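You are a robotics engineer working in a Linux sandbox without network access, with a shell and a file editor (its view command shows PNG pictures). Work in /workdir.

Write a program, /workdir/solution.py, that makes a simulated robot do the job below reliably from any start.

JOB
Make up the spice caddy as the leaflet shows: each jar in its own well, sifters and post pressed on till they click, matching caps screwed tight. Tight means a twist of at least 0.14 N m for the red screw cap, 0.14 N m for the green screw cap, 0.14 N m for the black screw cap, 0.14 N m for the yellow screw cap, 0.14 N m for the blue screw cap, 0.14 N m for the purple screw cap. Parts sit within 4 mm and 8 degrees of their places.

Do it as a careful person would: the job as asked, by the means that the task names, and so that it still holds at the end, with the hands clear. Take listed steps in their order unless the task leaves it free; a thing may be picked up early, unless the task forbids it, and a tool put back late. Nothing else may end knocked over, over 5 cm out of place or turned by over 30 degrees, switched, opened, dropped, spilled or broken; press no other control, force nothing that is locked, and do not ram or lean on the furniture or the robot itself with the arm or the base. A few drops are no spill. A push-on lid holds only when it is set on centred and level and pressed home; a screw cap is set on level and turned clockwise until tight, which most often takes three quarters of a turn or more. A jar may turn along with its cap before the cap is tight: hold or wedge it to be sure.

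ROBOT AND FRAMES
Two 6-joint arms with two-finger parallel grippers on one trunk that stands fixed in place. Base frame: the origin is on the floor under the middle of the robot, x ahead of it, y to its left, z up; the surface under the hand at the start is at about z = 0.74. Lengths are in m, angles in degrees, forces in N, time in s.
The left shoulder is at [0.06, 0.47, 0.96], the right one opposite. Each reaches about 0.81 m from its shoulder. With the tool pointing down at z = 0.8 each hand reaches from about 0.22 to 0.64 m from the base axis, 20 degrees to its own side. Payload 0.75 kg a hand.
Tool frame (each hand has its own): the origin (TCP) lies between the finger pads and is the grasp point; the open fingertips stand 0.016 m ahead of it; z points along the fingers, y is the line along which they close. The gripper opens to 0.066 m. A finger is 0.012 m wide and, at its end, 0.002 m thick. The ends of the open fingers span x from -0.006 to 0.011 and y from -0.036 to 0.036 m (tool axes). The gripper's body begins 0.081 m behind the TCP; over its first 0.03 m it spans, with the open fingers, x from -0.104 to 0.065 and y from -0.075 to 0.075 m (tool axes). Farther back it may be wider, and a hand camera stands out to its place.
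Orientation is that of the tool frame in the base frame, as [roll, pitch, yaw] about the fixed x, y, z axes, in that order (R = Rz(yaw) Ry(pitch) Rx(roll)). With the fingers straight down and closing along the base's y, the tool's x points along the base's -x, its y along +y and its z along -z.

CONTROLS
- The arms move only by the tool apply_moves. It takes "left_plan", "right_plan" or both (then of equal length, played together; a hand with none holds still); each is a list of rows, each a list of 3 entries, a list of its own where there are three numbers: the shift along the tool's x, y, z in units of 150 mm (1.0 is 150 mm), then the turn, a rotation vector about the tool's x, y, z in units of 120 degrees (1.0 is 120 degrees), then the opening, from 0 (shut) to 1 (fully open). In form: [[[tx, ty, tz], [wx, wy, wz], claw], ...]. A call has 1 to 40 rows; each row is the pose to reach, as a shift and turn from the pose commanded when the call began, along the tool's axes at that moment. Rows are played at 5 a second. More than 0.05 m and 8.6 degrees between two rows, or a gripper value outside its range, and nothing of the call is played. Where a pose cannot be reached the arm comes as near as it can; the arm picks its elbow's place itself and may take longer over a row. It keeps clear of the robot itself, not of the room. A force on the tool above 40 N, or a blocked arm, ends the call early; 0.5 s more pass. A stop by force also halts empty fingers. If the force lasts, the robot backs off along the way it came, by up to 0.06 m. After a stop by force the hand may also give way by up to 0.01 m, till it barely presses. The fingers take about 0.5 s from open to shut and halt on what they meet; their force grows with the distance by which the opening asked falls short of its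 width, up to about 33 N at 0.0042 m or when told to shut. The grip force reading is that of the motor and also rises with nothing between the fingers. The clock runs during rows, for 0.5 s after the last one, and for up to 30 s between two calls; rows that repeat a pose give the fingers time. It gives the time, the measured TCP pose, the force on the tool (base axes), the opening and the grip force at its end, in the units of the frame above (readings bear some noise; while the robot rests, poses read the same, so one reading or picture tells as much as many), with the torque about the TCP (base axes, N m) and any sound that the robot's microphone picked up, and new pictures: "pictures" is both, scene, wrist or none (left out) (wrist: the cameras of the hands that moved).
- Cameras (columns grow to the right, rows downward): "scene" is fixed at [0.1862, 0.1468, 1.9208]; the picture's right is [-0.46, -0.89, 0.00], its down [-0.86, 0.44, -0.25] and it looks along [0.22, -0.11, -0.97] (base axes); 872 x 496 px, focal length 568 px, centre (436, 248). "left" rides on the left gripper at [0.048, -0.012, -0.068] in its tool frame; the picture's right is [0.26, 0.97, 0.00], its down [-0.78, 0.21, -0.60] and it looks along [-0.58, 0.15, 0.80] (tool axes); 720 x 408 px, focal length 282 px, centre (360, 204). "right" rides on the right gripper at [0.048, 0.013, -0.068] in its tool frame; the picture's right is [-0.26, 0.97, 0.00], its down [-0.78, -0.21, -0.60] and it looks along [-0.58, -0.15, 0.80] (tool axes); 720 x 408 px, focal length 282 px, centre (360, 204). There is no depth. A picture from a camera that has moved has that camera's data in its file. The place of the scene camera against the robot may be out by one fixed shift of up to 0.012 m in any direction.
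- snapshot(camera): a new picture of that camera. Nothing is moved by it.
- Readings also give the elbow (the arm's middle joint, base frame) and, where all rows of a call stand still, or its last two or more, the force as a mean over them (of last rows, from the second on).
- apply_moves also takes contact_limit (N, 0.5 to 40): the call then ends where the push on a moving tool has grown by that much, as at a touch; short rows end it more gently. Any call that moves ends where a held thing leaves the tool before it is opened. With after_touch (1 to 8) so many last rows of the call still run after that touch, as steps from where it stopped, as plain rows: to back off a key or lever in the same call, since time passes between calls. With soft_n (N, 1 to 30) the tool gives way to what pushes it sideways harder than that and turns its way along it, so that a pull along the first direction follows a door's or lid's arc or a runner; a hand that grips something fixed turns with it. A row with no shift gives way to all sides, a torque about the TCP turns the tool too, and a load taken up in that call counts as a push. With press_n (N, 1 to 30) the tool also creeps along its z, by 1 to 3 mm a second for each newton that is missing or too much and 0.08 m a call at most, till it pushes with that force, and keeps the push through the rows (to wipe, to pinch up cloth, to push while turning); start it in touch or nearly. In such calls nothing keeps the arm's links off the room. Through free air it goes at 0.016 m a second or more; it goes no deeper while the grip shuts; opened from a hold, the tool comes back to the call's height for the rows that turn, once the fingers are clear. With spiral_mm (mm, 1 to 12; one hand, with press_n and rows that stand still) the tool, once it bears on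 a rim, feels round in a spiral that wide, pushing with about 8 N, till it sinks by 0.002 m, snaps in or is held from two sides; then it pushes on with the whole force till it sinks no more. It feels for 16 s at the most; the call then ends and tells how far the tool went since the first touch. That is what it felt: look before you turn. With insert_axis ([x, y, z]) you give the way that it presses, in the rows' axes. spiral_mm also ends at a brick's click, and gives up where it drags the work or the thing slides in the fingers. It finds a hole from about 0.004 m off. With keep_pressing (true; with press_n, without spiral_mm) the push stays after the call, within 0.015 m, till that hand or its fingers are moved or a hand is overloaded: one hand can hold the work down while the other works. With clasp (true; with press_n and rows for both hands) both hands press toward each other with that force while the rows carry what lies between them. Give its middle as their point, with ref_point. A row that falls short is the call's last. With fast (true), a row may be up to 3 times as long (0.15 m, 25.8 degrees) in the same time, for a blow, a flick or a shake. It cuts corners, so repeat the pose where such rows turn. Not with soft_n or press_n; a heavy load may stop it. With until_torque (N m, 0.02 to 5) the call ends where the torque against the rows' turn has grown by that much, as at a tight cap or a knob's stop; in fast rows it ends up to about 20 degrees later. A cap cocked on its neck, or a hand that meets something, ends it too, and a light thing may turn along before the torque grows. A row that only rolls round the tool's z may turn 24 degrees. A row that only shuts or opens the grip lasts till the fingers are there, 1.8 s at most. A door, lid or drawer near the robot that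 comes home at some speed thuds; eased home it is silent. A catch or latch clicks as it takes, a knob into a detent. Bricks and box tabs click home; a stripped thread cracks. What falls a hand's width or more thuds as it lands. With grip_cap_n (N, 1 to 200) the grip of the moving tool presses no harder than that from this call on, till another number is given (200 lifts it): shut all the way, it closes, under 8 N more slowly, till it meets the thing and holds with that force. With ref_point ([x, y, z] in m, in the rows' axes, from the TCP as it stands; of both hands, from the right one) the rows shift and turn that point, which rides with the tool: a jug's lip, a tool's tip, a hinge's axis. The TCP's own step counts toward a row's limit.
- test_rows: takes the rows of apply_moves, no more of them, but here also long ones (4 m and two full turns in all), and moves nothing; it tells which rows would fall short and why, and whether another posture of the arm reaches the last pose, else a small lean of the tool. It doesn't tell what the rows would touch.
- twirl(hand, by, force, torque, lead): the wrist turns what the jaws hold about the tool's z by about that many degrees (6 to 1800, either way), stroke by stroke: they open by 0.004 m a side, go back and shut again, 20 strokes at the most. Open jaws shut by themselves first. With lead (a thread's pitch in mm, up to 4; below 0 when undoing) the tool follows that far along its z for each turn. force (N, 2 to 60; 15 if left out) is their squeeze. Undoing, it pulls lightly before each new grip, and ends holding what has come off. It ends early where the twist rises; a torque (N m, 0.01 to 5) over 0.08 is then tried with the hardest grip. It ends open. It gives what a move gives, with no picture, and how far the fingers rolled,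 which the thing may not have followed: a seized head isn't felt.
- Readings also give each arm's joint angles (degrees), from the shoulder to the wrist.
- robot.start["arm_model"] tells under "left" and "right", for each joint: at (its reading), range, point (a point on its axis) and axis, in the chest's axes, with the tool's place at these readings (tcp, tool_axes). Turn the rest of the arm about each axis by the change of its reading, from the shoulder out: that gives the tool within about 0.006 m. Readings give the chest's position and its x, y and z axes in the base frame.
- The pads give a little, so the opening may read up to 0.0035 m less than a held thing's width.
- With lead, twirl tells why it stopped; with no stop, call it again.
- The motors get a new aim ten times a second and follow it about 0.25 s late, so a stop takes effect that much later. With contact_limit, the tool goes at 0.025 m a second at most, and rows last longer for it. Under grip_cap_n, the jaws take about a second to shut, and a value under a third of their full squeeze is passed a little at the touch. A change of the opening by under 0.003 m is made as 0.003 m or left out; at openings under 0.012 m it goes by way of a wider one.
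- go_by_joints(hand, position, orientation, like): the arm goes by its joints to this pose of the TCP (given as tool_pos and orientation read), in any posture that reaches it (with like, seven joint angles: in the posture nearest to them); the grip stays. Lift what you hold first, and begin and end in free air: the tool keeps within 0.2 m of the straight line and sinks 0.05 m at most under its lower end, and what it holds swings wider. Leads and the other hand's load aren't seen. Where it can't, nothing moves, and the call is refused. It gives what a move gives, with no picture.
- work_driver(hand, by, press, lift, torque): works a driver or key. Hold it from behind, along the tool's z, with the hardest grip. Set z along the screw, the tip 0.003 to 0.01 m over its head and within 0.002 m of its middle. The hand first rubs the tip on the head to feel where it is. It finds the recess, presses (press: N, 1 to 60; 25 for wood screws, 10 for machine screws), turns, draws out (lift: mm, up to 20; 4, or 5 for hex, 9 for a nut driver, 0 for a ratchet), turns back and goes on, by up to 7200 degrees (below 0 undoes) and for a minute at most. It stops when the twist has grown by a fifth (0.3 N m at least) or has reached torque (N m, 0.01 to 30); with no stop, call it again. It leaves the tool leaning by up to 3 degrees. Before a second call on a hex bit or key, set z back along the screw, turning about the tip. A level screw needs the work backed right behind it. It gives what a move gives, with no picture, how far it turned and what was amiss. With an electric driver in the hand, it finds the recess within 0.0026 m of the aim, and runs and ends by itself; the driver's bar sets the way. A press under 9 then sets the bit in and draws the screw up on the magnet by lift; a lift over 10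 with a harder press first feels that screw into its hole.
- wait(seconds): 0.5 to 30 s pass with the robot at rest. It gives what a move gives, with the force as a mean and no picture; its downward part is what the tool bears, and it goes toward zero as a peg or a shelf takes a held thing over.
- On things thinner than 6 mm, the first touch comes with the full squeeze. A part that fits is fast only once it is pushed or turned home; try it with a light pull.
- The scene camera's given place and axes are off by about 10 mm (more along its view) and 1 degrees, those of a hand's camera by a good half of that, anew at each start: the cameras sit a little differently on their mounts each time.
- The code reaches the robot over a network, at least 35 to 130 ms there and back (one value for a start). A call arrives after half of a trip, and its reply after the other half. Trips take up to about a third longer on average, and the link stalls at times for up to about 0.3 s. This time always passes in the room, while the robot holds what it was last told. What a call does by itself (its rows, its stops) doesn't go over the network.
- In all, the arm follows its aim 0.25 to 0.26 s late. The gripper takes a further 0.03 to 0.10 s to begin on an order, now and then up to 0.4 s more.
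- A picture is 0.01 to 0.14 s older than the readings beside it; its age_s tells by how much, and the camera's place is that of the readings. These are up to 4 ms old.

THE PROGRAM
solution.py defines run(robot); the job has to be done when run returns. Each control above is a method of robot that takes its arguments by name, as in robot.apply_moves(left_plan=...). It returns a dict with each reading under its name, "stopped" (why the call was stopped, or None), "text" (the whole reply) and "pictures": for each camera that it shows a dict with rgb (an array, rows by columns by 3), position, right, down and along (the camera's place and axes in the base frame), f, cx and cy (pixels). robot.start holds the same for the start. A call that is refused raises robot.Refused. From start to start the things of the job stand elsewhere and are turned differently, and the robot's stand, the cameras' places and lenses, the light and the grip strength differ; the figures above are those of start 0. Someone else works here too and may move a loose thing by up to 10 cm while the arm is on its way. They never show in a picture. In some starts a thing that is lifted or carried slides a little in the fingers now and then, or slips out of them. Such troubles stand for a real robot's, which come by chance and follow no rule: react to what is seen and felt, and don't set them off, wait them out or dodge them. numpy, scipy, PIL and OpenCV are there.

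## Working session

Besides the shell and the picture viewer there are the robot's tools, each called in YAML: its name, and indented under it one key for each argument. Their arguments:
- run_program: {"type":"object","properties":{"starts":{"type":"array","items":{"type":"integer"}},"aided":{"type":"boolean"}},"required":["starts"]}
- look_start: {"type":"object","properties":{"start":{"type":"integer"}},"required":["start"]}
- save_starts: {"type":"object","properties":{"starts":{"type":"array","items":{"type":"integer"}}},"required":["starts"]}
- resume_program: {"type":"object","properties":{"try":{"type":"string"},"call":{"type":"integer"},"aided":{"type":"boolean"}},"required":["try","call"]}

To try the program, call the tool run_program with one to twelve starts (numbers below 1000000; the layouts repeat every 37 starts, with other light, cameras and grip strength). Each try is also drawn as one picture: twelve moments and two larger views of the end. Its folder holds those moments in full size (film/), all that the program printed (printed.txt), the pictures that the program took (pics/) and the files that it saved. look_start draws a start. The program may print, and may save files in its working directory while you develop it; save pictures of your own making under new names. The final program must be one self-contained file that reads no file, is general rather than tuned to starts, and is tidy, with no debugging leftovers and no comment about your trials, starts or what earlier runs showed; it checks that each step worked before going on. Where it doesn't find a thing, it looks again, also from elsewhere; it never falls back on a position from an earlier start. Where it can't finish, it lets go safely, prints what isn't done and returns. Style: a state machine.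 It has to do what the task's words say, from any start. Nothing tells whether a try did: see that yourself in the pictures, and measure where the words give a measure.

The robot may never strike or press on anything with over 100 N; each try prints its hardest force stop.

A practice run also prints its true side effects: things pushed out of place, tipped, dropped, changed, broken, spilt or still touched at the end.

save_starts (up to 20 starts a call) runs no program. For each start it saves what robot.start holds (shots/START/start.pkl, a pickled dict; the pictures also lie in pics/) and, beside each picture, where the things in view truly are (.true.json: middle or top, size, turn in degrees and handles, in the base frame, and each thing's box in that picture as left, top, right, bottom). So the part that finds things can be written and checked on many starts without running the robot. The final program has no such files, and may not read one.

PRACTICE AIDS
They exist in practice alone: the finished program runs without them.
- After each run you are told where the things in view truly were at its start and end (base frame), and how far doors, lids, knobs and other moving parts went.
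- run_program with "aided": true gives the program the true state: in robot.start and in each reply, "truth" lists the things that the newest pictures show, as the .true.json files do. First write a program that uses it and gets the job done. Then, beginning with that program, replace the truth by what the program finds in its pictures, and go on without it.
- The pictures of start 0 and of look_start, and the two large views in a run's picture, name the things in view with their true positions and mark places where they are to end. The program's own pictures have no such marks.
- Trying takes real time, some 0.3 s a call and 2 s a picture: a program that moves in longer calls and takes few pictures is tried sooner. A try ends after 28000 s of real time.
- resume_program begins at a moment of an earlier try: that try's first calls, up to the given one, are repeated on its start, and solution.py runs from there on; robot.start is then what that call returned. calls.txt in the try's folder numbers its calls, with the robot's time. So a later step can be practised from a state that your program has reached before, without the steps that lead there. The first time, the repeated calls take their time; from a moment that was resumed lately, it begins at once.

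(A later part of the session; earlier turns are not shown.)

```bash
            short = arm.creep(shift(z=-0.001) @ goal, -UP, foot, 0.004, 0.008)
            if short < (0.006 if part.kind != "post" else sink - 0.006):
                return self.press_home if part.kind in ("sifter", "post") else self.release
            arm.glide(shift(z=sink + 0.012) @ goal, 0.012)
        raise Trouble(f"the {part} does not go in")

    def press_home(self):
        self.part.clicked = self.press_till_click(self.arm.in_hand[:3, 3], PRESS_FORCES[:-1])
        return self.release

    def release(self):
        self.let_go()
        return self.check

    def check(self):
        """Looks at how the part sits, and at what is left to do about it."""
        part = self.part
        self.scout.examine(self.arm, part, spread=LOOSE / 3)
        aside, high, tilt = self.misfit()
        D(" check", part, "aside %.1f high %.1f tilt %.1f" % (aside * 1e3, high * 1e3, tilt), part.clicked)  #D
        if aside > 0.004 or tilt > 6 or high > (0.003 if part.kind in ("jar", "cap") else SINK[part.kind] - 0.003):
            part.failures += 1
            return self.plan if not part.given_up else self.choose
        if part.kind == "cap":
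            return self.screw
        if part.kind != "jar" and not part.clicked:
            return self.tamp
        part.done = True
        return self.choose

    def tamp(self):
        """Presses on the part's top with the shut fingertips."""
        arm, part = self.fitter, self.part
        self.arm, top = arm, carry(part.pose, UP * HEIGHTS[part.kind])
        goal = self.from_above(top, 0.0) @ shift(*-FINGERTIP)
        self.scout.travel(arm, arm.joints_for(arm.within_reach(shift(z=0.02) @ goal)))
        arm.open_to(0)
        arm.sounds = ""
        arm.creep(shift(z=-0.002) @ goal, -UP, FINGERTIP)
        part.clicked = self.press_till_click(FINGERTIP, PRESS_FORCES)
        arm.glide(shift(z=0.03) @ goal)
        arm.open_to(WIDEST)
        if not part.clicked:
            raise Trouble(f"the {part} did not click")
        return self.check

    def screw(self):
        """Turns the cap clockwise, stroke by stroke, till it is tight and down on its jar."""
        arm, cap = self.fitter, self.part
        self.arm, tight = arm, False
        for _ in range(6):
            start = self.from_above(cap.centre + UP * 0.002, -STROKE)
            self.scout.travel(arm, arm.joints_for(arm.within_reach(shift(z=0.035) @ start)))
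            views = [arm.view()]
            if not (self.scout.update(cap, views) or self.scout.update(cap, views, priors=spun(cap.pose, 36))):
                self.scout.examine(arm, cap, views)
                continue
            arm.creep(self.from_above(cap.centre + UP * 0.002, -STROKE), -UP, tolerance=0.001)
            arm.open_to(0)
            before = arm.pose
            D(" cap grip", arm.width)  #D
            tight = abs(arm.width - 2 * CAP_RADIUS) < 0.003 and self.tighten()
            turned = frame(turn(2, yaw_of(arm.pose) - yaw_of(before)))
            self.let_go()
            cap.pose = shift(z=-0.002) @ cap.pose @ turned
            if tight:
                break
        self.scout.update(cap, [arm.view()], priors=spun(cap.pose, 36))
        self.scout.examine(arm, cap, spread=LOOSE / 3)
        _, high, tilt = self.misfit()
        D(" screwed", cap, "high %.1f tilt %.1f" % (high * 1e3, tilt), tight)  #D
        if not tight or high > 0.0025 - THREAD_DROP:
            raise Trouble(f"the {cap} is not down tight")
        cap.done = True
        return self.choose

    # ---- trouble and the end

    def recover(self):
        """Gets the hand clear after a step that failed, with the part if it is still held."""
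        arm = self.arm
        arm.aim, arm.bias = arm.aim, SAG
        arm.press(0)
        if arm.held and arm.width < 0.008:
            arm.held.last_seen, arm.held = arm.pose[:3, 3], None
        if not arm.held:
            self.let_go()
            return self.choose
        arm.glide(shift(z=0.03) @ arm.pose, 0.012)
        if arm.held.failures % 2 == 0:
            self.seat = None
        return self.deliver if arm.held.failures % 3 else self.abandon

    def abandon(self):
        """Lowers the held part over a free spot till it touches, however it hangs, and lets go."""
        arm, part = self.arm, self.arm.held
        places, costs = standing_places(self.room, arm, part, [self.room.caddy.pose])
        goal = self.from_above(places[costs.argmin(), :3, 3] + UP * 0.02, arm.read[5])
        self.scout.travel(arm, arm.joints_for(arm.within_reach(shift(z=HEIGHTS[part.kind]) @ goal)))
        arm.creep(arm.within_reach(goal), -UP, tolerance=0.01, longest=0.01)
        self.let_go()
        part.last_seen, part.pose = part.centre, None
        return self.choose

    def finish(self):
        for arm in self.arms:
            self.scout.park(arm)
        return None

    # ---- motions and measures that the states share

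    def above_goal(self, height):
        """The posture that holds the part this high over where it is to go."""
        return self.arm.joints_for(self.arm.within_reach(shift(z=height) @ self.goal @ inv(self.arm.in_hand)))

    def from_above(self, point, roll):
        """The tool pose that points straight down at a point, with the last joint at roll."""
        joints = self.arm.joints_for(self.arm.within_reach(frame(pointing(0), point)))
        return frame(self.arm.tool_at(np.r_[joints[:5], roll])[:3, :3], point)

    def misfit(self):
        """How far the part is beside and above its seat, and by how many degrees it leans."""
        offset = (self.part.pose - self.room.seat_of(self.part))[:3, 3]
        return norm(offset[:2]), offset[2], tilt_of(self.part.pose)

    def let_go(self):
        """Takes the push off, opens a little, backs off and opens wide."""
        arm = self.arm
        arm.press(0)
        if arm.held:
            arm.held.pose, arm.held = arm.pose @ arm.in_hand, None
        arm.open_to(arm.width + 0.012)
        if self.room.clearance(arm, arm.read[None], WIDEST)[0] < 0.02:
            arm.glide(arm.pose @ shift(z=-BACK_OFF[self.part.kind]), 0.015)
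        arm.open_to(WIDEST)

    def press_till_click(self, point, forces):
        for force in forces:
            if not self.arm.clicked:
                self.arm.press(force, point)
                D("  press", force, self.arm.reply[self.arm.side + "_contact_force"], self.arm.pose[2, 3].round(4), self.arm.sounds)  #D
        return self.arm.clicked

    def tighten(self):
        """One stroke of the wrist; gives whether the cap then bore the full twist."""
        arm = self.arm
        for _ in range(4):
            if not arm.roll_to(STROKE, until_torque=0.25):
                return False
            for _ in range(7):
                arm.roll_to(arm.aim[5] + rad(1.5))
                D("  twist", deg(arm.read[5]).round(1), deg(arm.aim - arm.read)[5].round(1), arm.twist, arm.width)  #D
                if arm.twist >= TIGHT_TWIST:
                    return True
        return False


def run(robot):
    job = Job(robot)
    state, troubles = job.choose, 0
    while state and troubles < 60:
        try:
            D("STATE", state.__name__, job.part, job.arm.side)  #D
            state = state()
        except (Trouble, robot.Refused) as trouble:
            print(f"{job.part}: {trouble}")
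            D("TROUBLE", job.part, trouble)  #D
            job.part.failures += 1
            state, troubles = job.recover, troubles + 1
    undone = [str(part) for part in job.room.loose if not part.done]
    print("Not done: " + ", ".join(undone) if undone else "The caddy is made up.")
EOF
python3 - <<'EOF'
import re
def sub(f,a,b):
    s=open(f).read();assert a in s,(f,a);open(f,'w').write(s.replace(a,b))
sub('src/a_head.py','''def grid(*axes):''','''def on_table(pose):
    return frame(turn(2, yaw_of(pose)), np.r_[pose[:2, 3], TABLE])


def grid(*axes):''')
sub('src/c_fit.py','''            corners = [(x, sign * (self.width / 2 + y), z) for z, *xs, thick in FINGER_SECTIONS
                       for x in xs for y in (0, 1.3 * thick)]
            pixels = self.project(inv(self.arm.mount), corners)
            cv2.fillConvexPoly(self.free, cv2.convexHull(np.int32(pixels)), 0)
''','''            self.mask([(x, sign * (self.width / 2 + y), z) for z, *xs, thick in FINGER_SECTIONS
                       for x in xs for y in (0, 1.3 * thick)])

    def mask(self, points):
        """Leaves out what is hidden behind the hull of points that ride with the tool."""
        cv2.fillConvexPoly(self.free, cv2.convexHull(np.int32(self.project(inv(self.arm.mount), points))), 0)
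''')
sub('src/c_fit.py','''    def linearised(self, in_camera):''','''    @property
    def telling(self):
        return self.prints > 0.3 or self.edges > max(12, 0.5 * self.edges_due)

    def of_prints(self):
        self.rows = self.rows[self.rows[:, 6] > EDGE_WEIGHT]
        return self

    def linearised(self, in_camera):''')
sub('src/c_fit.py',"[good], 0.35)","[good], EDGE_WEIGHT)")
sub('src/c_fit.py',"LINEAR = np.float32","EDGE_WEIGHT = 0.35\nLINEAR = np.float32")
sub('src/c_fit.py',"sum(e.prints > 0.3 or e.edges > 15 for e in self.evidence)","sum(e.telling for e in self.evidence)")
sub('src/f_plan.py','''        self.last_seen, self.done, self.moves, self.failures = None, False, 0, 0
''','''        self.last_seen, self.clicked, self.done, self.moves, self.failures = None, False, False, 0, 0
''')
sub('src/f_plan.py','''    @property
    def centre(self):''','''    @property
    def step(self):
        """The leaflet's step in which the part is fitted."""
        return 2 + (self.name in SPICES[3:]) if self.kind == "jar" else {"sifter": 4, "cap": 5, "post": 6}[self.kind]

    @property
    def given_up(self):
        return self.failures > MOST_FAILURES

    @property
    def centre(self):''')
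sub('src/h_job.py','MOST_FAILURES = 7\n','')
sub('src/f_plan.py','SIGHT = 0.08\n','SIGHT = 0.08\nMOST_FAILURES = 7\n')
sub('src/e_arm.py','TCP = np.zeros(3)','TCP, FINGERTIP = np.zeros(3), np.array([0.003, 0, 0.016])')
sub('src/e_arm.py','''frame(u @ v, picture["position"])
''','''frame(u @ v, picture["position"])
        self.last_view = View(self, picture)
''')
sub('src/e_arm.py','''        return View(self, picture)
''','''        self.last_view = View(self, picture)
        return self.last_view
''')
sub('src/e_arm.py','''    def open_to(self, width):
        self.claw = float(min(1, width / WIDEST))
        self.play([self.aim])
''','''    def roll_to(self, angle, **options):
        """Turns the last joint alone; gives whether that was stopped."""
        while angle > self.aim[5] + 1e-6:
            end = np.r_[self.aim[:5], min(angle, self.aim[5] + rad(110))]
            if self.play(in_steps(np.array([self.aim, end]), rad(10))[1:], **options)["stopped"]:
                return True
        return False

    def open_to(self, width):
        claw, self.claw = self.claw, float(min(1, width / WIDEST))
        if claw != self.claw:
            self.play([self.aim])
''')
sub('src/e_arm.py','''    @property
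    def slack(self):''','''    @property
    def clicked(self):
        return "snap" in self.sounds or "click" in self.sounds

    @property
    def slack(self):''')
sub('src/h_job.py',"arm.aim, arm.bias = arm.aim, SAG","arm.bias = SAG")
EOF
cat > dev/tail.py <<'EOF'


# ======== development harness (not part of the final program)
import pickle as _pk, time as _tm, traceback as _tb, resource as _rs
np.set_printoptions(suppress=True, linewidth=220)
_S = dict(n=0, t=0, truth={}, log=None, cases=[], replies=[], room=None)
_COL = dict(zip(SPICES, 'purple blue yellow black green red'.split()))


def _true(kind, name, pose):
    key = {'caddy': 'spice caddy', 'jar': f'square {name.lower()} jar', 'sifter': 'sifter', 'post': 'post'}.get(kind) or _COL[name] + ' screw cap'
    c = carry(pose, UP * .029) if kind == 'caddy' else centre_of(kind, pose)
    ts = [t for t in _S['truth'] if key in t['name']]
    if not ts: return ''
    t = min(ts, key=lambda t: norm(t['centre'] - c))
    return ' err%s tt%d' % (((c - t['centre']) * 1e3).round().astype(int), t['tilt'])


def _fmt(a):
    if isinstance(a, Fit):
        return 'p%.1f/%.1f o%.2f/%d w%d %s t%.1f' % (a.prints, a.prints_due, a.outline, a.edges_due, a.witnesses, centre_of(a.kind, a.pose).round(4), tilt_of(a.pose)) + _true(a.kind, a.name, a.pose) + ' #%d' % getattr(a, 'case', -1)
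    if isinstance(a, Room):
        return '\n' + '\n'.join(f'      {p} {p.centre.round(3)} t{tilt_of(p.pose):.0f}' + _true(p.kind, p.name, p.pose) for p in a.things() if p.kind != 'leaflet')
    return str(a)


def D(*a):
    print(_S['n'], '%.0f' % _S['t'], *map(_fmt, a), file=_S['log'], flush=True)


_vinit = View.__init__
def _vi(s, arm, picture):
    _vinit(s, arm, picture); s.n = _S['n']
View.__init__ = _vi
_bf = best_fit
def best_fit(views, part, priors, reach, spread, axes=None):
    f = _bf(views, part, priors, reach, spread, axes); f.case = len(_S['cases'])
    _S['cases'].append(dict(kind=part.kind, name=part.name, priors=np.array(priors), reach=reach, spread=spread, axes=axes, pose=f.pose,
                            views=[(v.n, v.arm.side, v.read, v.width, v.arm.errors, v.arm.given_mount, v.lens, cv2.imencode('.png', v.free)[1]) for v in views]))
    return f
_jinit = Job.__init__
def _ji(s, robot):
    _jinit(s, robot); _S['job'] = s
Job.__init__ = _ji


class _Rb:
    def __init__(s, r): s.r, s.start, s.Refused = r, r.start, r.Refused
    def apply_moves(s, **k):
        r = s.r.apply_moves(**k); _S['n'] += 1; _S['t'] = r['time']
        if r.get('truth'): _S['truth'] = r['truth']
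        _S['replies'].append({a: b for a, b in r.items() if a not in ('pictures', 'text')})
        if r.get('heard') or r['stopped']: D('   !!', r.get('heard'), r['stopped'])
        return r


def _dump():
    j = _S['job']; r = j.room
    _pk.dump(dict(cases=_S['cases'], replies=_S['replies'], rooms=_S.setdefault('rooms', [])), open('dump.pkl', 'wb'))


_choose = Job.choose
def choose(s):
    r = s.room
    _S.setdefault('rooms', []).append(dict(n=_S['n'], mapped=s.mapped, parts=[dict(vars(p)) for p in (r.caddy, r.leaflet, *r.loose)], edges=(r.front, r.wall), pads=[p.pose for p in r.pads], at_work=[a.side for a in s.scout.at_work],
                                           arms=[{k: v for k, v in vars(a).items() if k in ('errors', 'given_mount', 'aim', 'bias', 'read', 'claw')} for a in s.arms]))
    _dump()
    return _choose(s)
Job.choose = choose
_run = run
RESUME = None


def _restore(s):
    d = [x for x in _pk.load(open(f'/workdir/runs/{RESUME[0]}/dump.pkl', 'rb'))['rooms'] if x['n'] == RESUME[1]][0]; r = s.room
    for p, v in zip((r.caddy, r.leaflet, *r.loose), d['parts']): vars(p).update(v)
    for a, v in zip(s.arms, d['arms']): vars(a).update(v)
    (r.front, r.wall), r.pads, s.mapped = d['edges'], [Part('pad', pose=p) for p in d['pads']], d['mapped']
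    s.scout.at_work = {a for a in s.arms if a.side in d['at_work']}; _S['n'] = RESUME[1]


def run(robot):
    _S['log'] = open('log.txt', 'w'); t0 = _tm.time(); rb = _Rb(robot)
    if RESUME:
        rb.start = dict(rb.start, pictures=_pk.load(open('/workdir/shots/0/start.pkl', 'rb'))['pictures'])
        def _jr(s, robot): _ji(s, robot); _restore(s)
        Job.__init__ = _jr
    try: _run(rb)
    except Exception:
        D(_tb.format_exc()); print(_tb.format_exc()[-600:])
    finally:
        D('END real %.0f cpu %.0f rss %.0f' % (_tm.time() - t0, _tm.process_time(), _rs.getrusage(0).ru_maxrss / 1e3)); _dump()
EOF
cat > build.py <<'EOF'
"""python3 build.py [final | resume TRY CALL]"""
import glob,sys,re
s='\n\n'.join(open(f).read().rstrip()+'\n' for f in sorted(glob.glob('/workdir/src/*.py')))
if 'final' in sys.argv: s=''.join(l for l in s.splitlines(True) if not l.rstrip().endswith('#D'))
else:
    s+=open('/workdir/dev/tail.py').read()
    if 'resume' in sys.argv: s=s.replace('RESUME = None','RESUME = (%r, %s)'%tuple(sys.argv[2:4]))
compile(s,'solution.py','exec');open('/workdir/solution.py','w').write(s);print(len(s.splitlines()),'lines')
EOF
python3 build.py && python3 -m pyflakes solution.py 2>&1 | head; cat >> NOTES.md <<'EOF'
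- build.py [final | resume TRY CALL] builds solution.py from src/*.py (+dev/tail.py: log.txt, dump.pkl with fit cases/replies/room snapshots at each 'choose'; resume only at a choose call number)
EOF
```

```text
2171 lines
python3.13: No module named pyflakes
```

```bash
cd /workdir && cat > dev/lint.py <<'EOF'
import ast,builtins,re,sys
src=open('/workdir/solution.py').read();g={'__name__':'x'};code=compile(src,'solution.py','exec');exec(code,g)
import dis
def walk(c):
    for i in dis.get_instructions(c):
        if i.opname=='LOAD_GLOBAL' and i.argval not in g and not hasattr(builtins,i.argval): print('undefined',i.argval,c.co_name)
    for k in c.co_consts:
        if hasattr(k,'co_code'): walk(k)
walk(code)
names={n.name for n in ast.walk(ast.parse(src)) if isinstance(n,(ast.FunctionDef,ast.ClassDef))}|{k for k in g if k.isupper()}
print('unused',[n for n in names if len(re.findall(r'\b'+n+r'\b',src))<2 and not n.startswith('__')])
print('long lines',sum(len(l)>120 for l in src.splitlines()))
EOF
python3 dev/lint.py
```

```text
unused []
long lines 24
```

run_program:
  starts: [45,48,54]
  aided: true

```text
start 45: the program ran to its end; ended at 3350 s after 2593 calls; force stops 2, the hardest at 53 N; side effects: none; picture: runs/016_start45/film.png
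truly, at the start (base frame, m): spice caddy middle [0.505, 0.092, 0.769], turned -90.0 degrees; square paprika jar middle [0.484, 0.625, 0.762], turned -108.0 degrees; square thyme jar middle [0.556, 0.274, 0.792], turned -22.0 degrees; square pepper jar middle [0.482, 0.264, 0.792], turned -176.0 degrees; square mustard jar middle [0.491, 0.483, 0.802], turned -84.0 degrees; square salt jar middle [0.395, 0.263, 0.792], turned -146.0 degrees; square onion jar middle [0.494, 0.379, 0.802], turned 152.0 degrees; sifter middle [0.464, -0.318, 0.756], turned 82.0 degrees; red screw cap middle [0.584, -0.191, 0.763], turned -28.0 degrees; sifter middle [0.363, -0.148, 0.756], turned 122.0 degrees; green screw cap middle [0.461, -0.133, 0.763], turned 109.0 degrees; sifter middle [0.319, -0.031, 0.746], turned -103.0 degrees; black screw cap middle [0.373, -0.355, 0.763], turned 0.0 degrees; sifter middle [0.549, -0.076, 0.746], turned -7.0 degrees; yellow screw cap middle [0.525, -0.316, 0.763], turned -86.0 degrees; sifter middle [0.35, -0.269, 0.756], turned -136.0 degrees
truly, at the end (base frame, m): spice caddy middle [0.401, 0.134, 0.769], turned -90.0 degrees; square paprika jar middle [0.354, 0.213, 0.802], turned -88.0 degrees; square thyme jar middle [0.356, 0.134, 0.802], turned 0.0 degrees; square pepper jar middle [0.357, 0.053, 0.802], turned 90.0 degrees; square mustard jar middle [0.467, 0.289, 0.762], turned 177.0 degrees; square salt jar middle [0.447, 0.134, 0.802], turned -92.0 degrees; square onion jar middle [0.449, 0.054, 0.802], turned -179.0 degrees; sifter middle [0.544, 0.501, 0.756], turned -67.0 degrees; red screw cap middle [0.444, 0.502, 0.763], turned 23.0 degrees; green screw cap middle [0.356, 0.134, 0.847], turned -8.0 degrees; black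 screw cap middle [0.357, 0.053, 0.847], turned 165.0 degrees; sifter middle [0.354, 0.213, 0.851], turned 16.0 degrees; sifter middle [0.449, 0.054, 0.851], turned 149.0 degrees; blue screw cap middle [0.447, 0.134, 0.847], turned -84.0 degrees; purple screw cap middle [0.403, 0.402, 0.763], turned -115.0 degrees; carrying post middle [0.609, 0.437, 0.762], turned -26.0 degrees
t where it was
pepper jar: the pepper jar does not go in
pepper sifter: stopped in row 1 (right hand): the force on the tool passed its limit at 53 N (the readings are from after the stop); the commanded pose is now the measured one
mustard sifter: the mustard jar is not where it was
mustard sifter: the mustard jar is not where it was
mustard sifter: the mustard jar is not where it was
mustard sifter: the mustard jar is not where it was
mustard sifter: the mustard jar is not where it was
mustard sifter: the mustard jar is not where it was
mustard sifter: the mustard jar is not where it was
onion cap: the onion cap is not to be seen in the hand
onion cap: the onion cap is not to be seen in the hand
onion cap: the onion cap is not to be seen in the hand
pepper cap: stopped in row 8 (left hand): the held thing left the tool; the commanded pose is now the measured one
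pepper cap: the pepper cap is not where it was
pepper cap: the pepper cap is nowhere to be seen
pepper cap: the pepper cap is nowhere to be seen
thyme cap: stopped in row 8 (left hand): the held thing left the tool; the commanded pose is now the measured one
thyme cap: the thyme cap is not where it was
thyme cap: the thyme cap is nowhere to be seen
thyme cap: the thyme cap is nowhere to be seen
paprika cap: the paprika cap is not where it was
paprika cap: the paprika sifter is not where it was
onion cap: the onion sifter is not where it was
paprika cap: the paprika sifter is not where it was
paprika cap: the paprika sifter is not where it was
onion cap: the onion sifter is not where it was
onion cap: the onion sifter is not where it was
paprika cap: the paprika sifter is not where it was
paprika cap: the paprika sifter is not where it was
onion cap: the onion sifter is not where it was
onion cap: the onion sifter is not where it was
paprika cap: the paprika sifter is not where it was
paprika cap: the paprika sifter is not where it was
post: stopped in row 1 (left hand): the force on the tool passed its limit at 41 N (the readings are from after the stop); the commanded pose is now the measured one
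post: the fingers did not get round the post
post: the fingers did not get round the post
post: the fingers did not get round the post
post: the fingers did not get round the post
post: the fingers did not get round the post
post: the fingers did not get round the post
post: the fingers did not get round the post
Not done: mustard sifter, onion cap, mustard cap, pepper cap, thyme cap, paprika cap, post

start 48: the program ran to its end; ended at 3178 s after 2236 calls; force stops 0; side effects: none; picture: runs/016_start48/film.png
truly, at the start (base frame, m): spice caddy middle [0.501, 0.099, 0.769], turned -86.0 degrees; square paprika jar middle [0.413, 0.525, 0.802], turned -131.0 degrees; square thyme jar middle [0.522, 0.419, 0.802], turned -107.0 degrees; square pepper jar middle [0.323, 0.147, 0.792], turned 126.0 degrees; square mustard jar middle [0.501, 0.484, 0.802], turned -80.0 degrees; square salt jar middle [0.464, 0.269, 0.792], turned 89.0 degrees; square onion jar middle [0.343, 0.276, 0.796], turned -34.0 degrees; sifter middle [0.304, -0.215, 0.756], turned -83.0 degrees; red screw cap middle [0.619, -0.216, 0.763], turned -70.0 degrees; sifter middle [0.403, -0.171, 0.756], turned -31.0 degrees; green screw cap middle [0.614, -0.092, 0.753], turned 122.0 degrees; sifter middle [0.307, -0.281, 0.756], turned -64.0 degrees; black screw cap middle [0.572, -0.351, 0.763], turned 2.0 degrees; sifter middle [0.323, -0.091, 0.746], turned -42.0 degrees; yellow screw cap middle [0.496, -0.319, 0.763], turned -90.0 degrees; sifter middle [0.398, -0.449, 0.746], turned -85.0 degrees
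truly, at the end (base frame, m): spice caddy middle [0.398, 0.141, 0.769], turned -81.0 degrees; square paprika jar middle [0.342, 0.213, 0.802], turned 99.0 degrees; square thyme jar middle [0.353, 0.133, 0.802], turned -171.0 degrees; square pepper jar middle [0.365, 0.055, 0.802], turned -174.0 degrees; square mustard jar middle [0.361, 0.613, 0.762], turned -164.0 degrees; square salt jar middle [0.445, 0.148, 0.802], turned 9.0 degrees; square onion jar middle [0.456, 0.068, 0.802], turned -174.0 degrees; sifter middle [0.306, -0.215, 0.756], turned -83.0 degrees; red screw cap middle [0.525, 0.356, 0.763], turned 180.0 degrees; green screw cap middle [0.386, 0.357, 0.763], turned -1.0 degrees; black screw cap middle [0.365, 0.055, 0.847], turned -159.0 degrees; yellow screw cap middle [0.499, -0.319, 0.763], turned -90.0 degrees; sifter middle [0.353, 0.133, 0.851], turned 22.0 degrees; blue screw cap middle [0.445, 0.148, 0.847], turned 68.0 degrees; sifter middle [0.342, 0.213, 0.851], turned -5.0 degrees; purple screw cap middle [0.456, 0.068, 0.847], turned 176.0 degrees
mustard jar: the mustard jar is nowhere to be seen
mustard jar: the mustard jar is nowhere to be seen
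mustard jar: there is no clear way
mustard jar: there is no clear way
pepper jar: the pepper jar is not where it was
pepper jar: the pepper jar is not where it was
onion sifter: the onion sifter is not to be seen in the hand
onion sifter: the onion sifter is not to be seen in the hand
onion sifter: the onion sifter is not to be seen in the hand
thyme sifter: the thyme sifter is not to be seen in the hand
thyme sifter: the thyme sifter is not to be seen in the hand
thyme sifter: the thyme sifter is not to be seen in the hand
salt cap: stopped in row 10 (left hand): the held thing left the tool; the commanded pose is now the measured one
salt cap: the salt cap is not where it was
salt cap: the salt cap is nowhere to be seen
salt cap: the salt cap is nowhere to be seen
thyme cap: the thyme sifter is not where it was
thyme cap: the thyme sifter is not where it was
paprika cap: the paprika cap is not where it was
paprika cap: the paprika cap is not where it was
thyme cap: the thyme sifter is not where it was
thyme cap: the thyme sifter is not where it was
paprika cap: the paprika sifter is not where it was
paprika cap: the paprika sifter is not where it was
thyme cap: the thyme sifter is not where it was
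thyme cap: the thyme sifter is not where it was
paprika cap: the paprika sifter is not where it was
paprika cap: the paprika sifter is not where it was
thyme cap: the thyme sifter is not where it was
thyme cap: the thyme sifter is not where it was
paprika cap: the paprika sifter is not where it was
paprika cap: the paprika sifter is not where it was
post: the caddy is not where it was
post: the caddy is not where it was
post: the post is not where it was
post: the post is nowhere to be seen
post: the post is nowhere to be seen
Not done: mustard jar, mustard sifter, salt cap, mustard cap, thyme cap, paprika cap, post

start 54: the program did not end by itself; ended at 30388 s after 31563 calls; force stops 0; side effects: sc post is still touched; picture: runs/016_start54/film.png
truly, at the start (base frame, m): spice caddy middle [0.58, 0.038, 0.769], turned -78.0 degrees; square paprika jar middle [0.641, 0.294, 0.802], turned -169.0 degrees; square thyme jar middle [0.57, 0.23, 0.792], turned -8.0 degrees; square pepper jar middle [0.359, 0.166, 0.792], turned -36.0 degrees; square mustard jar middle [0.54, 0.437, 0.802], turned -81.0 degrees; square salt jar middle [0.622, 0.479, 0.802], turned 13.0 degrees; square onion jar middle [0.393, 0.492, 0.802], turned -88.0 degrees; sifter middle [0.356, -0.193, 0.756], turned 77.0 degrees; red screw cap middle [0.701, -0.301, 0.753], turned 63.0 degrees; sifter middle [0.367, -0.06, 0.746], turned -86.0 degrees; green screw cap middle [0.688, -0.43, 0.753], turned 156.0 degrees; sifter middle [0.606, -0.482, 0.746], turned -170.0 degrees; black screw cap middle [0.466, -0.359, 0.763], turned 102.0 degrees; sifter middle [0.537, -0.235, 0.756], turned 12.0 degrees; yellow screw cap middle [0.546, -0.369, 0.763], turned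 -90.0 degrees; sifter middle [0.362, -0.31, 0.756], turned -5.0 degrees
truly, at the end (base frame, m): spice caddy middle [0.394, 0.135, 0.769], turned -91.0 degrees; square paprika jar middle [0.35, 0.216, 0.802], turned 86.0 degrees; square thyme jar middle [0.349, 0.136, 0.802], turned -1.0 degrees; square pepper jar middle [0.347, 0.057, 0.802], turned -91.0 degrees; square mustard jar middle [0.441, 0.214, 0.802], turned 179.0 degrees; square salt jar middle [0.439, 0.134, 0.802], turned -91.0 degrees; square onion jar middle [0.438, 0.054, 0.802], turned -91.0 degrees; sifter middle [0.439, 0.134, 0.851], turned 75.0 degrees; red screw cap middle [0.35, 0.216, 0.847], turned -170.0 degrees; black screw cap middle [0.347, 0.057, 0.847], turned -30.0 degrees; yellow screw cap middle [0.414, -0.239, 0.763], turned -67.0 degrees; sifter middle [0.354, -0.041, 0.746], turned 22.0 degrees; blue screw cap middle [0.434, -0.041, 0.753], turned -22.0 degrees; purple screw cap middle [0.438, 0.054, 0.849], turned -84.0 degrees; carrying post middle [0.395, 0.129, 0.889], turned -116.0 degrees; slate board middle [0.486, 0.387, 0.745], turned -88.0 degrees
mustard sifter: the fingers did not get round the mustard sifter
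mustard sifter: the fingers did not get round the mustard sifter
mustard sifter: the fingers did not get round the mustard sifter
mustard sifter: the fingers did not get round the mustard sifter
mustard sifter: the fingers did not get round the mustard sifter
mustard sifter: the fingers did not get round the mustard sifter
mustard sifter: the fingers did not get round the mustard sifter
mustard sifter: the fingers did not get round the mustard sifter
onion cap: the onion cap is not down tight
pepper cap: stopped in row 8 (left hand): the held thing left the tool; the commanded pose is now the measured one
pepper cap: the pepper cap is not where it was
pepper cap: the pepper cap is nowhere to be seen
pepper cap: the pepper cap is nowhere to be seen
paprika cap: there is no way to take the paprika cap
paprika cap: there is no way to take the paprika cap
salt cap: the fingers did not get round the salt cap
salt cap: the fingers did not get round the salt cap
salt cap: the fingers did not get round the salt cap
salt cap: the fingers did not get round the salt cap
salt cap: the fingers did not get round the salt cap
salt cap: the fingers did not get round the salt cap
salt cap: the fingers did not get round the salt cap
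salt cap: the fingers did not get round the salt cap
post: the post does not go in
post: the post does not go in
```

```bash
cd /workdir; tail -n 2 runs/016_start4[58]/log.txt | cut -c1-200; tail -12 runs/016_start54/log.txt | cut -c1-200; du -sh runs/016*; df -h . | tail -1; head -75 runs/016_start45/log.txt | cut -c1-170
```

```text
==> runs/016_start45/log.txt <==
2592 3345 STATE finish post left
2593 3350 END real 3150 cpu 167 rss 257

==> runs/016_start48/log.txt <==
2235 3174 STATE finish post left
2236 3178 END real 2857 cpu 156 rss 368
31541 30352 STATE plan post left
31541 30352 plans post [(1.4, 'left', 45, True)]
31541 30352 STATE approach post left
31545 30359  update post p0.0/0.0 o0.91/117 w2 [0.4167 0.3788 0.7652] t89.7 #5159 moved [-0.2 -0.1 -0.3]
31552 30364   creep 29.1/1.0 13.3/1.3 6.5/0.9 3.0/0.8 0.9/0.3 -0.5/0.8 [-0.9, 0.4, 1.8]
31552 30364 STATE take post left
31553 30366  grip 0.0302
31554 30367 STATE deliver post left
31555 30368  hold post p0.0/0.0 o0.82/39 w1 [0.4144 0.3784 0.7848] t88.7 #5160 slid [-0.2 -1.1 -0.3 -0.7  0.4  2.8] 0.0302
31555 30368 STATE insert post left
31560 30380  update caddy p3.9/5.0 o0.00/0 w2 [0.3955 0.1357 0.758 ] t0.2 err[2 1 0] tt0 #5161 moved [ 0.3 -0.   0.8]
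31562 30384  update caddy p4.4/5.5 o0.00/0 w3 [0.3955 0.1357 0.758 ] t0.1 err[2 1 0] tt0 #5162 moved [ 0. -0.  0.]
215M	runs/016_start45
246M	runs/016_start48
2.2G	runs/016_start54
/dev/vda        252G  6.4G   75G   8% /
0 0 STATE choose caddy left
0 0 STATE survey caddy left
3 5 cal right 5.8 [51. 46. 49. 11. 69. 27.] [-0.   0.1  0.1 -2.5  0.6 -0.1]
5 8 cal right 4.0 [57. 53. 42.  8. 52. 47.] [ 0.  -0.1 -0.  -3.2  0.3  3.8]
7 12 cal right 2.5 [ 44.  52.  39.  -4.  72. 148.] [ 0.   0.1  0.2 -2.8 -0.5  3.7]
9 15 cal right 3.5 [ 46.  55.  38.   1.  53. 132.] [ 0.   0.1 -0.  -2.6 -0.6  3.5]
12 25 cal right 3.9 [  45.   47.   51.  -11.   52. -154.] [ 0.   0.   0.1 -2.6 -0.6  3.5]
14 28 cal right 3.5 [  42.   49.   40.   22.   58. -144.] [-0.  -0.1  0.1 -2.7 -0.4  3.5]
17 38 cal right 4.5 [ 62.  43.  51.  -5.  56. 154.] [ 0.   0.   0.1 -2.7 -0.4  3.5]
19 41 cal right None [ 40.  56.  36.  -1.  49. 141.] [ 0.   0.   0.1 -2.7 -0.4  3.5]
21 45 cal right 4.5 [63. 53. 42.  6. 52. 87.] [-0.   0.   0.1 -2.7 -0.4  3.5]
44 86 cal left 5.0 [-41.  55.  32.   4. 107. -28.] [ 0.2  0.1  0.  -1.7  0.1 -1.4]
46 92 cal left 4.5 [-33.  41.  60.  -4.  50. 131.] [ 0.3  0.2 -0.  -1.9  0.1 -1.1]
49 101 cal left 3.0 [ -45.   55.   37.   17.   62. -149.] [ 0.6  0.1 -0.2 -2.1  0.4 -0.7]
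52 111 cal left 2.5 [-48.  21.  95. -14.  41. 157.] [ 0.5  0.3 -0.4 -2.   0.5 -0.8]
55 120 cal left 4.4 [-43.  51.  43. -13.  68. -72.] [ 0.5  0.3 -0.6 -2.   0.5 -0.9]
58 128 cal left 5.0 [-32.  41.  58.   2.  70. 159.] [ 0.5  0.3 -0.6 -2.   0.5 -0.9]
60 133 cal left 3.5 [-38.  13. 113.  41.  24.   5.] [ 0.4  0.4 -0.7 -2.   0.5 -0.9]
62 138 cal left 4.4 [-46.  51.  42.  -6.  67. -75.] [ 0.4  0.4 -0.7 -2.   0.5 -0.9]
82 169 found onion jar p12.5/12.5 o0.82/624 w14 [0.4967 0.3756 0.8029] t0.2 err[ 3 -3  1] tt0 #-1
82 169 found salt jar p10.0/10.0 o0.90/444 w11 [0.3971 0.2603 0.7926] t0.4 err[ 2 -3  1] tt0 #-1
82 169 found mustard jar p4.0/4.0 o0.81/355 w9 [0.4943 0.4797 0.8031] t0.2 err[ 3 -3  1] tt0 #-1
82 169 found pepper jar p6.1/7.5 o0.89/432 w10 [0.4841 0.261  0.7928] t0.5 err[ 2 -3  1] tt0 #-1
82 169 found thyme jar p5.8/6.0 o0.85/402 w10 [0.5582 0.271  0.7926] t0.4 err[ 2 -3  1] tt0 #-1
82 169 found paprika jar p3.0/3.0 o0.71/211 w5 [0.4875 0.6218 0.7636] t90.0 err[ 3 -3  2] tt90 #-1
82 169 found onion sifter p6.0/6.0 o0.83/463 w9 [ 0.3504 -0.2716  0.7551] t2.6 err[ 0 -3 -1] tt0 #-1
82 169 found salt sifter p4.8/5.0 o0.84/441 w9 [ 0.3637 -0.1505  0.7553] t2.3 err[ 1 -3 -1] tt0 #-1
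82 169 found mustard sifter p3.9/4.0 o0.88/438 w11 [ 0.4639 -0.3217  0.755 ] t2.0 err[ 0 -4 -1] tt0 #-1
82 169 found pepper sifter p7.0/7.0 o0.84/432 w8 [ 0.4113 -0.4441  0.7447] t3.0 err[ -53 -126  -11] tt0 #-1
82 169 found thyme sifter p1.8/2.8 o0.86/373 w8 [ 0.3198 -0.0339  0.7452] t2.0 err[-43 114 -11] tt0 #-1
82 169 found paprika sifter p8.0/8.5 o0.73/724 w15 [ 0.5499 -0.079   0.7453] t3.3 err[ 1 -3 -1] tt0 #-1
82 169 found onion cap p2.7/3.0 o0.93/430 w10 [ 0.6467 -0.36    0.7577] t15.2 #-1
82 169 found salt cap p6.0/6.0 o0.95/514 w11 [0.3062 0.0406 0.7528] t0.7 err[ 1 -2  0] tt0 #-1
82 169 found mustard cap p3.5/3.5 o0.68/564 w10 [ 0.5248 -0.3197  0.7623] t1.1 err[ 0 -4 -1] tt0 #-1
82 169 found pepper cap p2.9/3.0 o0.90/429 w9 [ 0.3729 -0.3585  0.762 ] t1.3 err[ 0 -3 -1] tt0 #-1
82 169 found thyme cap p4.5/4.5 o0.92/628 w15 [ 0.462  -0.1361  0.7626] t1.3 err[ 1 -3  0] tt0 #-1
82 169 found paprika cap p2.5/2.5 o0.90/631 w13 [ 0.5851 -0.1945  0.7623] t0.3 err[ 1 -3 -1] tt0 #-1
82 169 room [0.247 0.693] 2 [0.664 0.132] 
      caddy [0.507 0.089 0.758] t0 err[ 2 -3  0] tt0
      onion jar [0.497 0.376 0.802] t0 err[ 3 -3  0] tt0
      salt jar [0.397 0.261 0.792] t0 err[ 2 -2  0] tt0
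      mustard jar [0.495 0.48  0.802] t0 err[ 4 -3  0] tt0
      pepper jar [0.484 0.262 0.792] t0 err[ 2 -2  0] tt0
      thyme jar [0.558 0.271 0.792] t0 err[ 2 -3  0] tt0
      paprika jar [0.488 0.622 0.762] t90 err[ 4 -3  0] tt90
      onion sifter [ 0.351 -0.272  0.756] t0 err[ 1 -3  0] tt0
      salt sifter [ 0.364 -0.15   0.756] t0 err[ 1 -2  0] tt0
      mustard sifter [ 0.464 -0.321  0.756] t0 err[ 0 -3  0] tt0
      pepper sifter [ 0.411 -0.444  0.746] t0 err[ -53 -126  -10] tt0
      thyme sifter [ 0.32  -0.034  0.746] t0 err[-43 114 -10] tt0
      paprika sifter [ 0.55  -0.079  0.746] t0 err[ 1 -3  0] tt0
      onion cap [ 0.647 -0.36   0.758] t15
      salt cap [0.306 0.041 0.753] t0 err[ 1 -2  0] tt0
      mustard cap [ 0.526 -0.319  0.763] t0 err[ 1 -3  0] tt0
      pepper cap [ 0.373 -0.358  0.763] t0 err[ 0 -3  0] tt0
      thyme cap [ 0.463 -0.136  0.763] t0 err[ 2 -3  0] tt0
      paprika cap [ 0.586 -0.194  0.763] t0 err[ 2 -3  0] tt0
82 169 found post p0.0/0.0 o0.81/526 w6 [0.6095 0.4352 0.7625] t84.9 #-1
82 169 STATE choose caddy left
82 169 STATE make_room caddy left
82 169 berth [0.437 0.17 ] salt jar pepper jar thyme jar
82 169 STATE plan salt jar left
82 169 plans salt jar [(3.1, 'left', 0, False)]
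82 169 STATE approach salt jar left
86 191  update salt jar p1.0/1.0 o0.73/66 w2 [0.3973 0.2601 0.792 ] t0.9 err[ 2 -3  0] tt0 #0 moved [ 0.8 -1.4  0. ]
93 196   creep 45.0/1.4 25.3/0.3 12.1/1.5 5.8/0.9 2.2/0.2 -0.2/0.5 [0.3, -1.2, 2.9]
93 196 STATE take salt jar left
94 198  grip 0.0428
95 199 STATE deliver salt jar left
96 200  hold salt jar p1.0/1.0 o0.71/12 w1 [0.3973 0.2602 0.8158] t1.5 err[ 2 -3  0] tt0 #1 slid [ 0.3 -0.2 -0.4  0.7  0.3 -0.8] 0.0428
96 200 STATE put_down salt jar left
98 203  hold salt jar p1.0/1.0 o0.71/12 w1 [0.3849 0.4017 0.8256] t0.9 err[ 3 -2  1] tt2 #2 slid [ 0.1  0.5  0.  -0.1  0.   0.1] 0.0428
103 207   creep 9.3/1.0 3.3/2.3 3.2/2.0 3.0/2.0 2.7/1.7 [-6.2, 3.6, 25.6]
108 212  update salt jar p0.0/0.0 o0.75/19 w1 [0.3832 0.3988 0.8029] t0.2 err[ 2 -3  1] tt0 #3 moved [-1.7 -0.8  0.9]
108 212 STATE choose salt jar left
```

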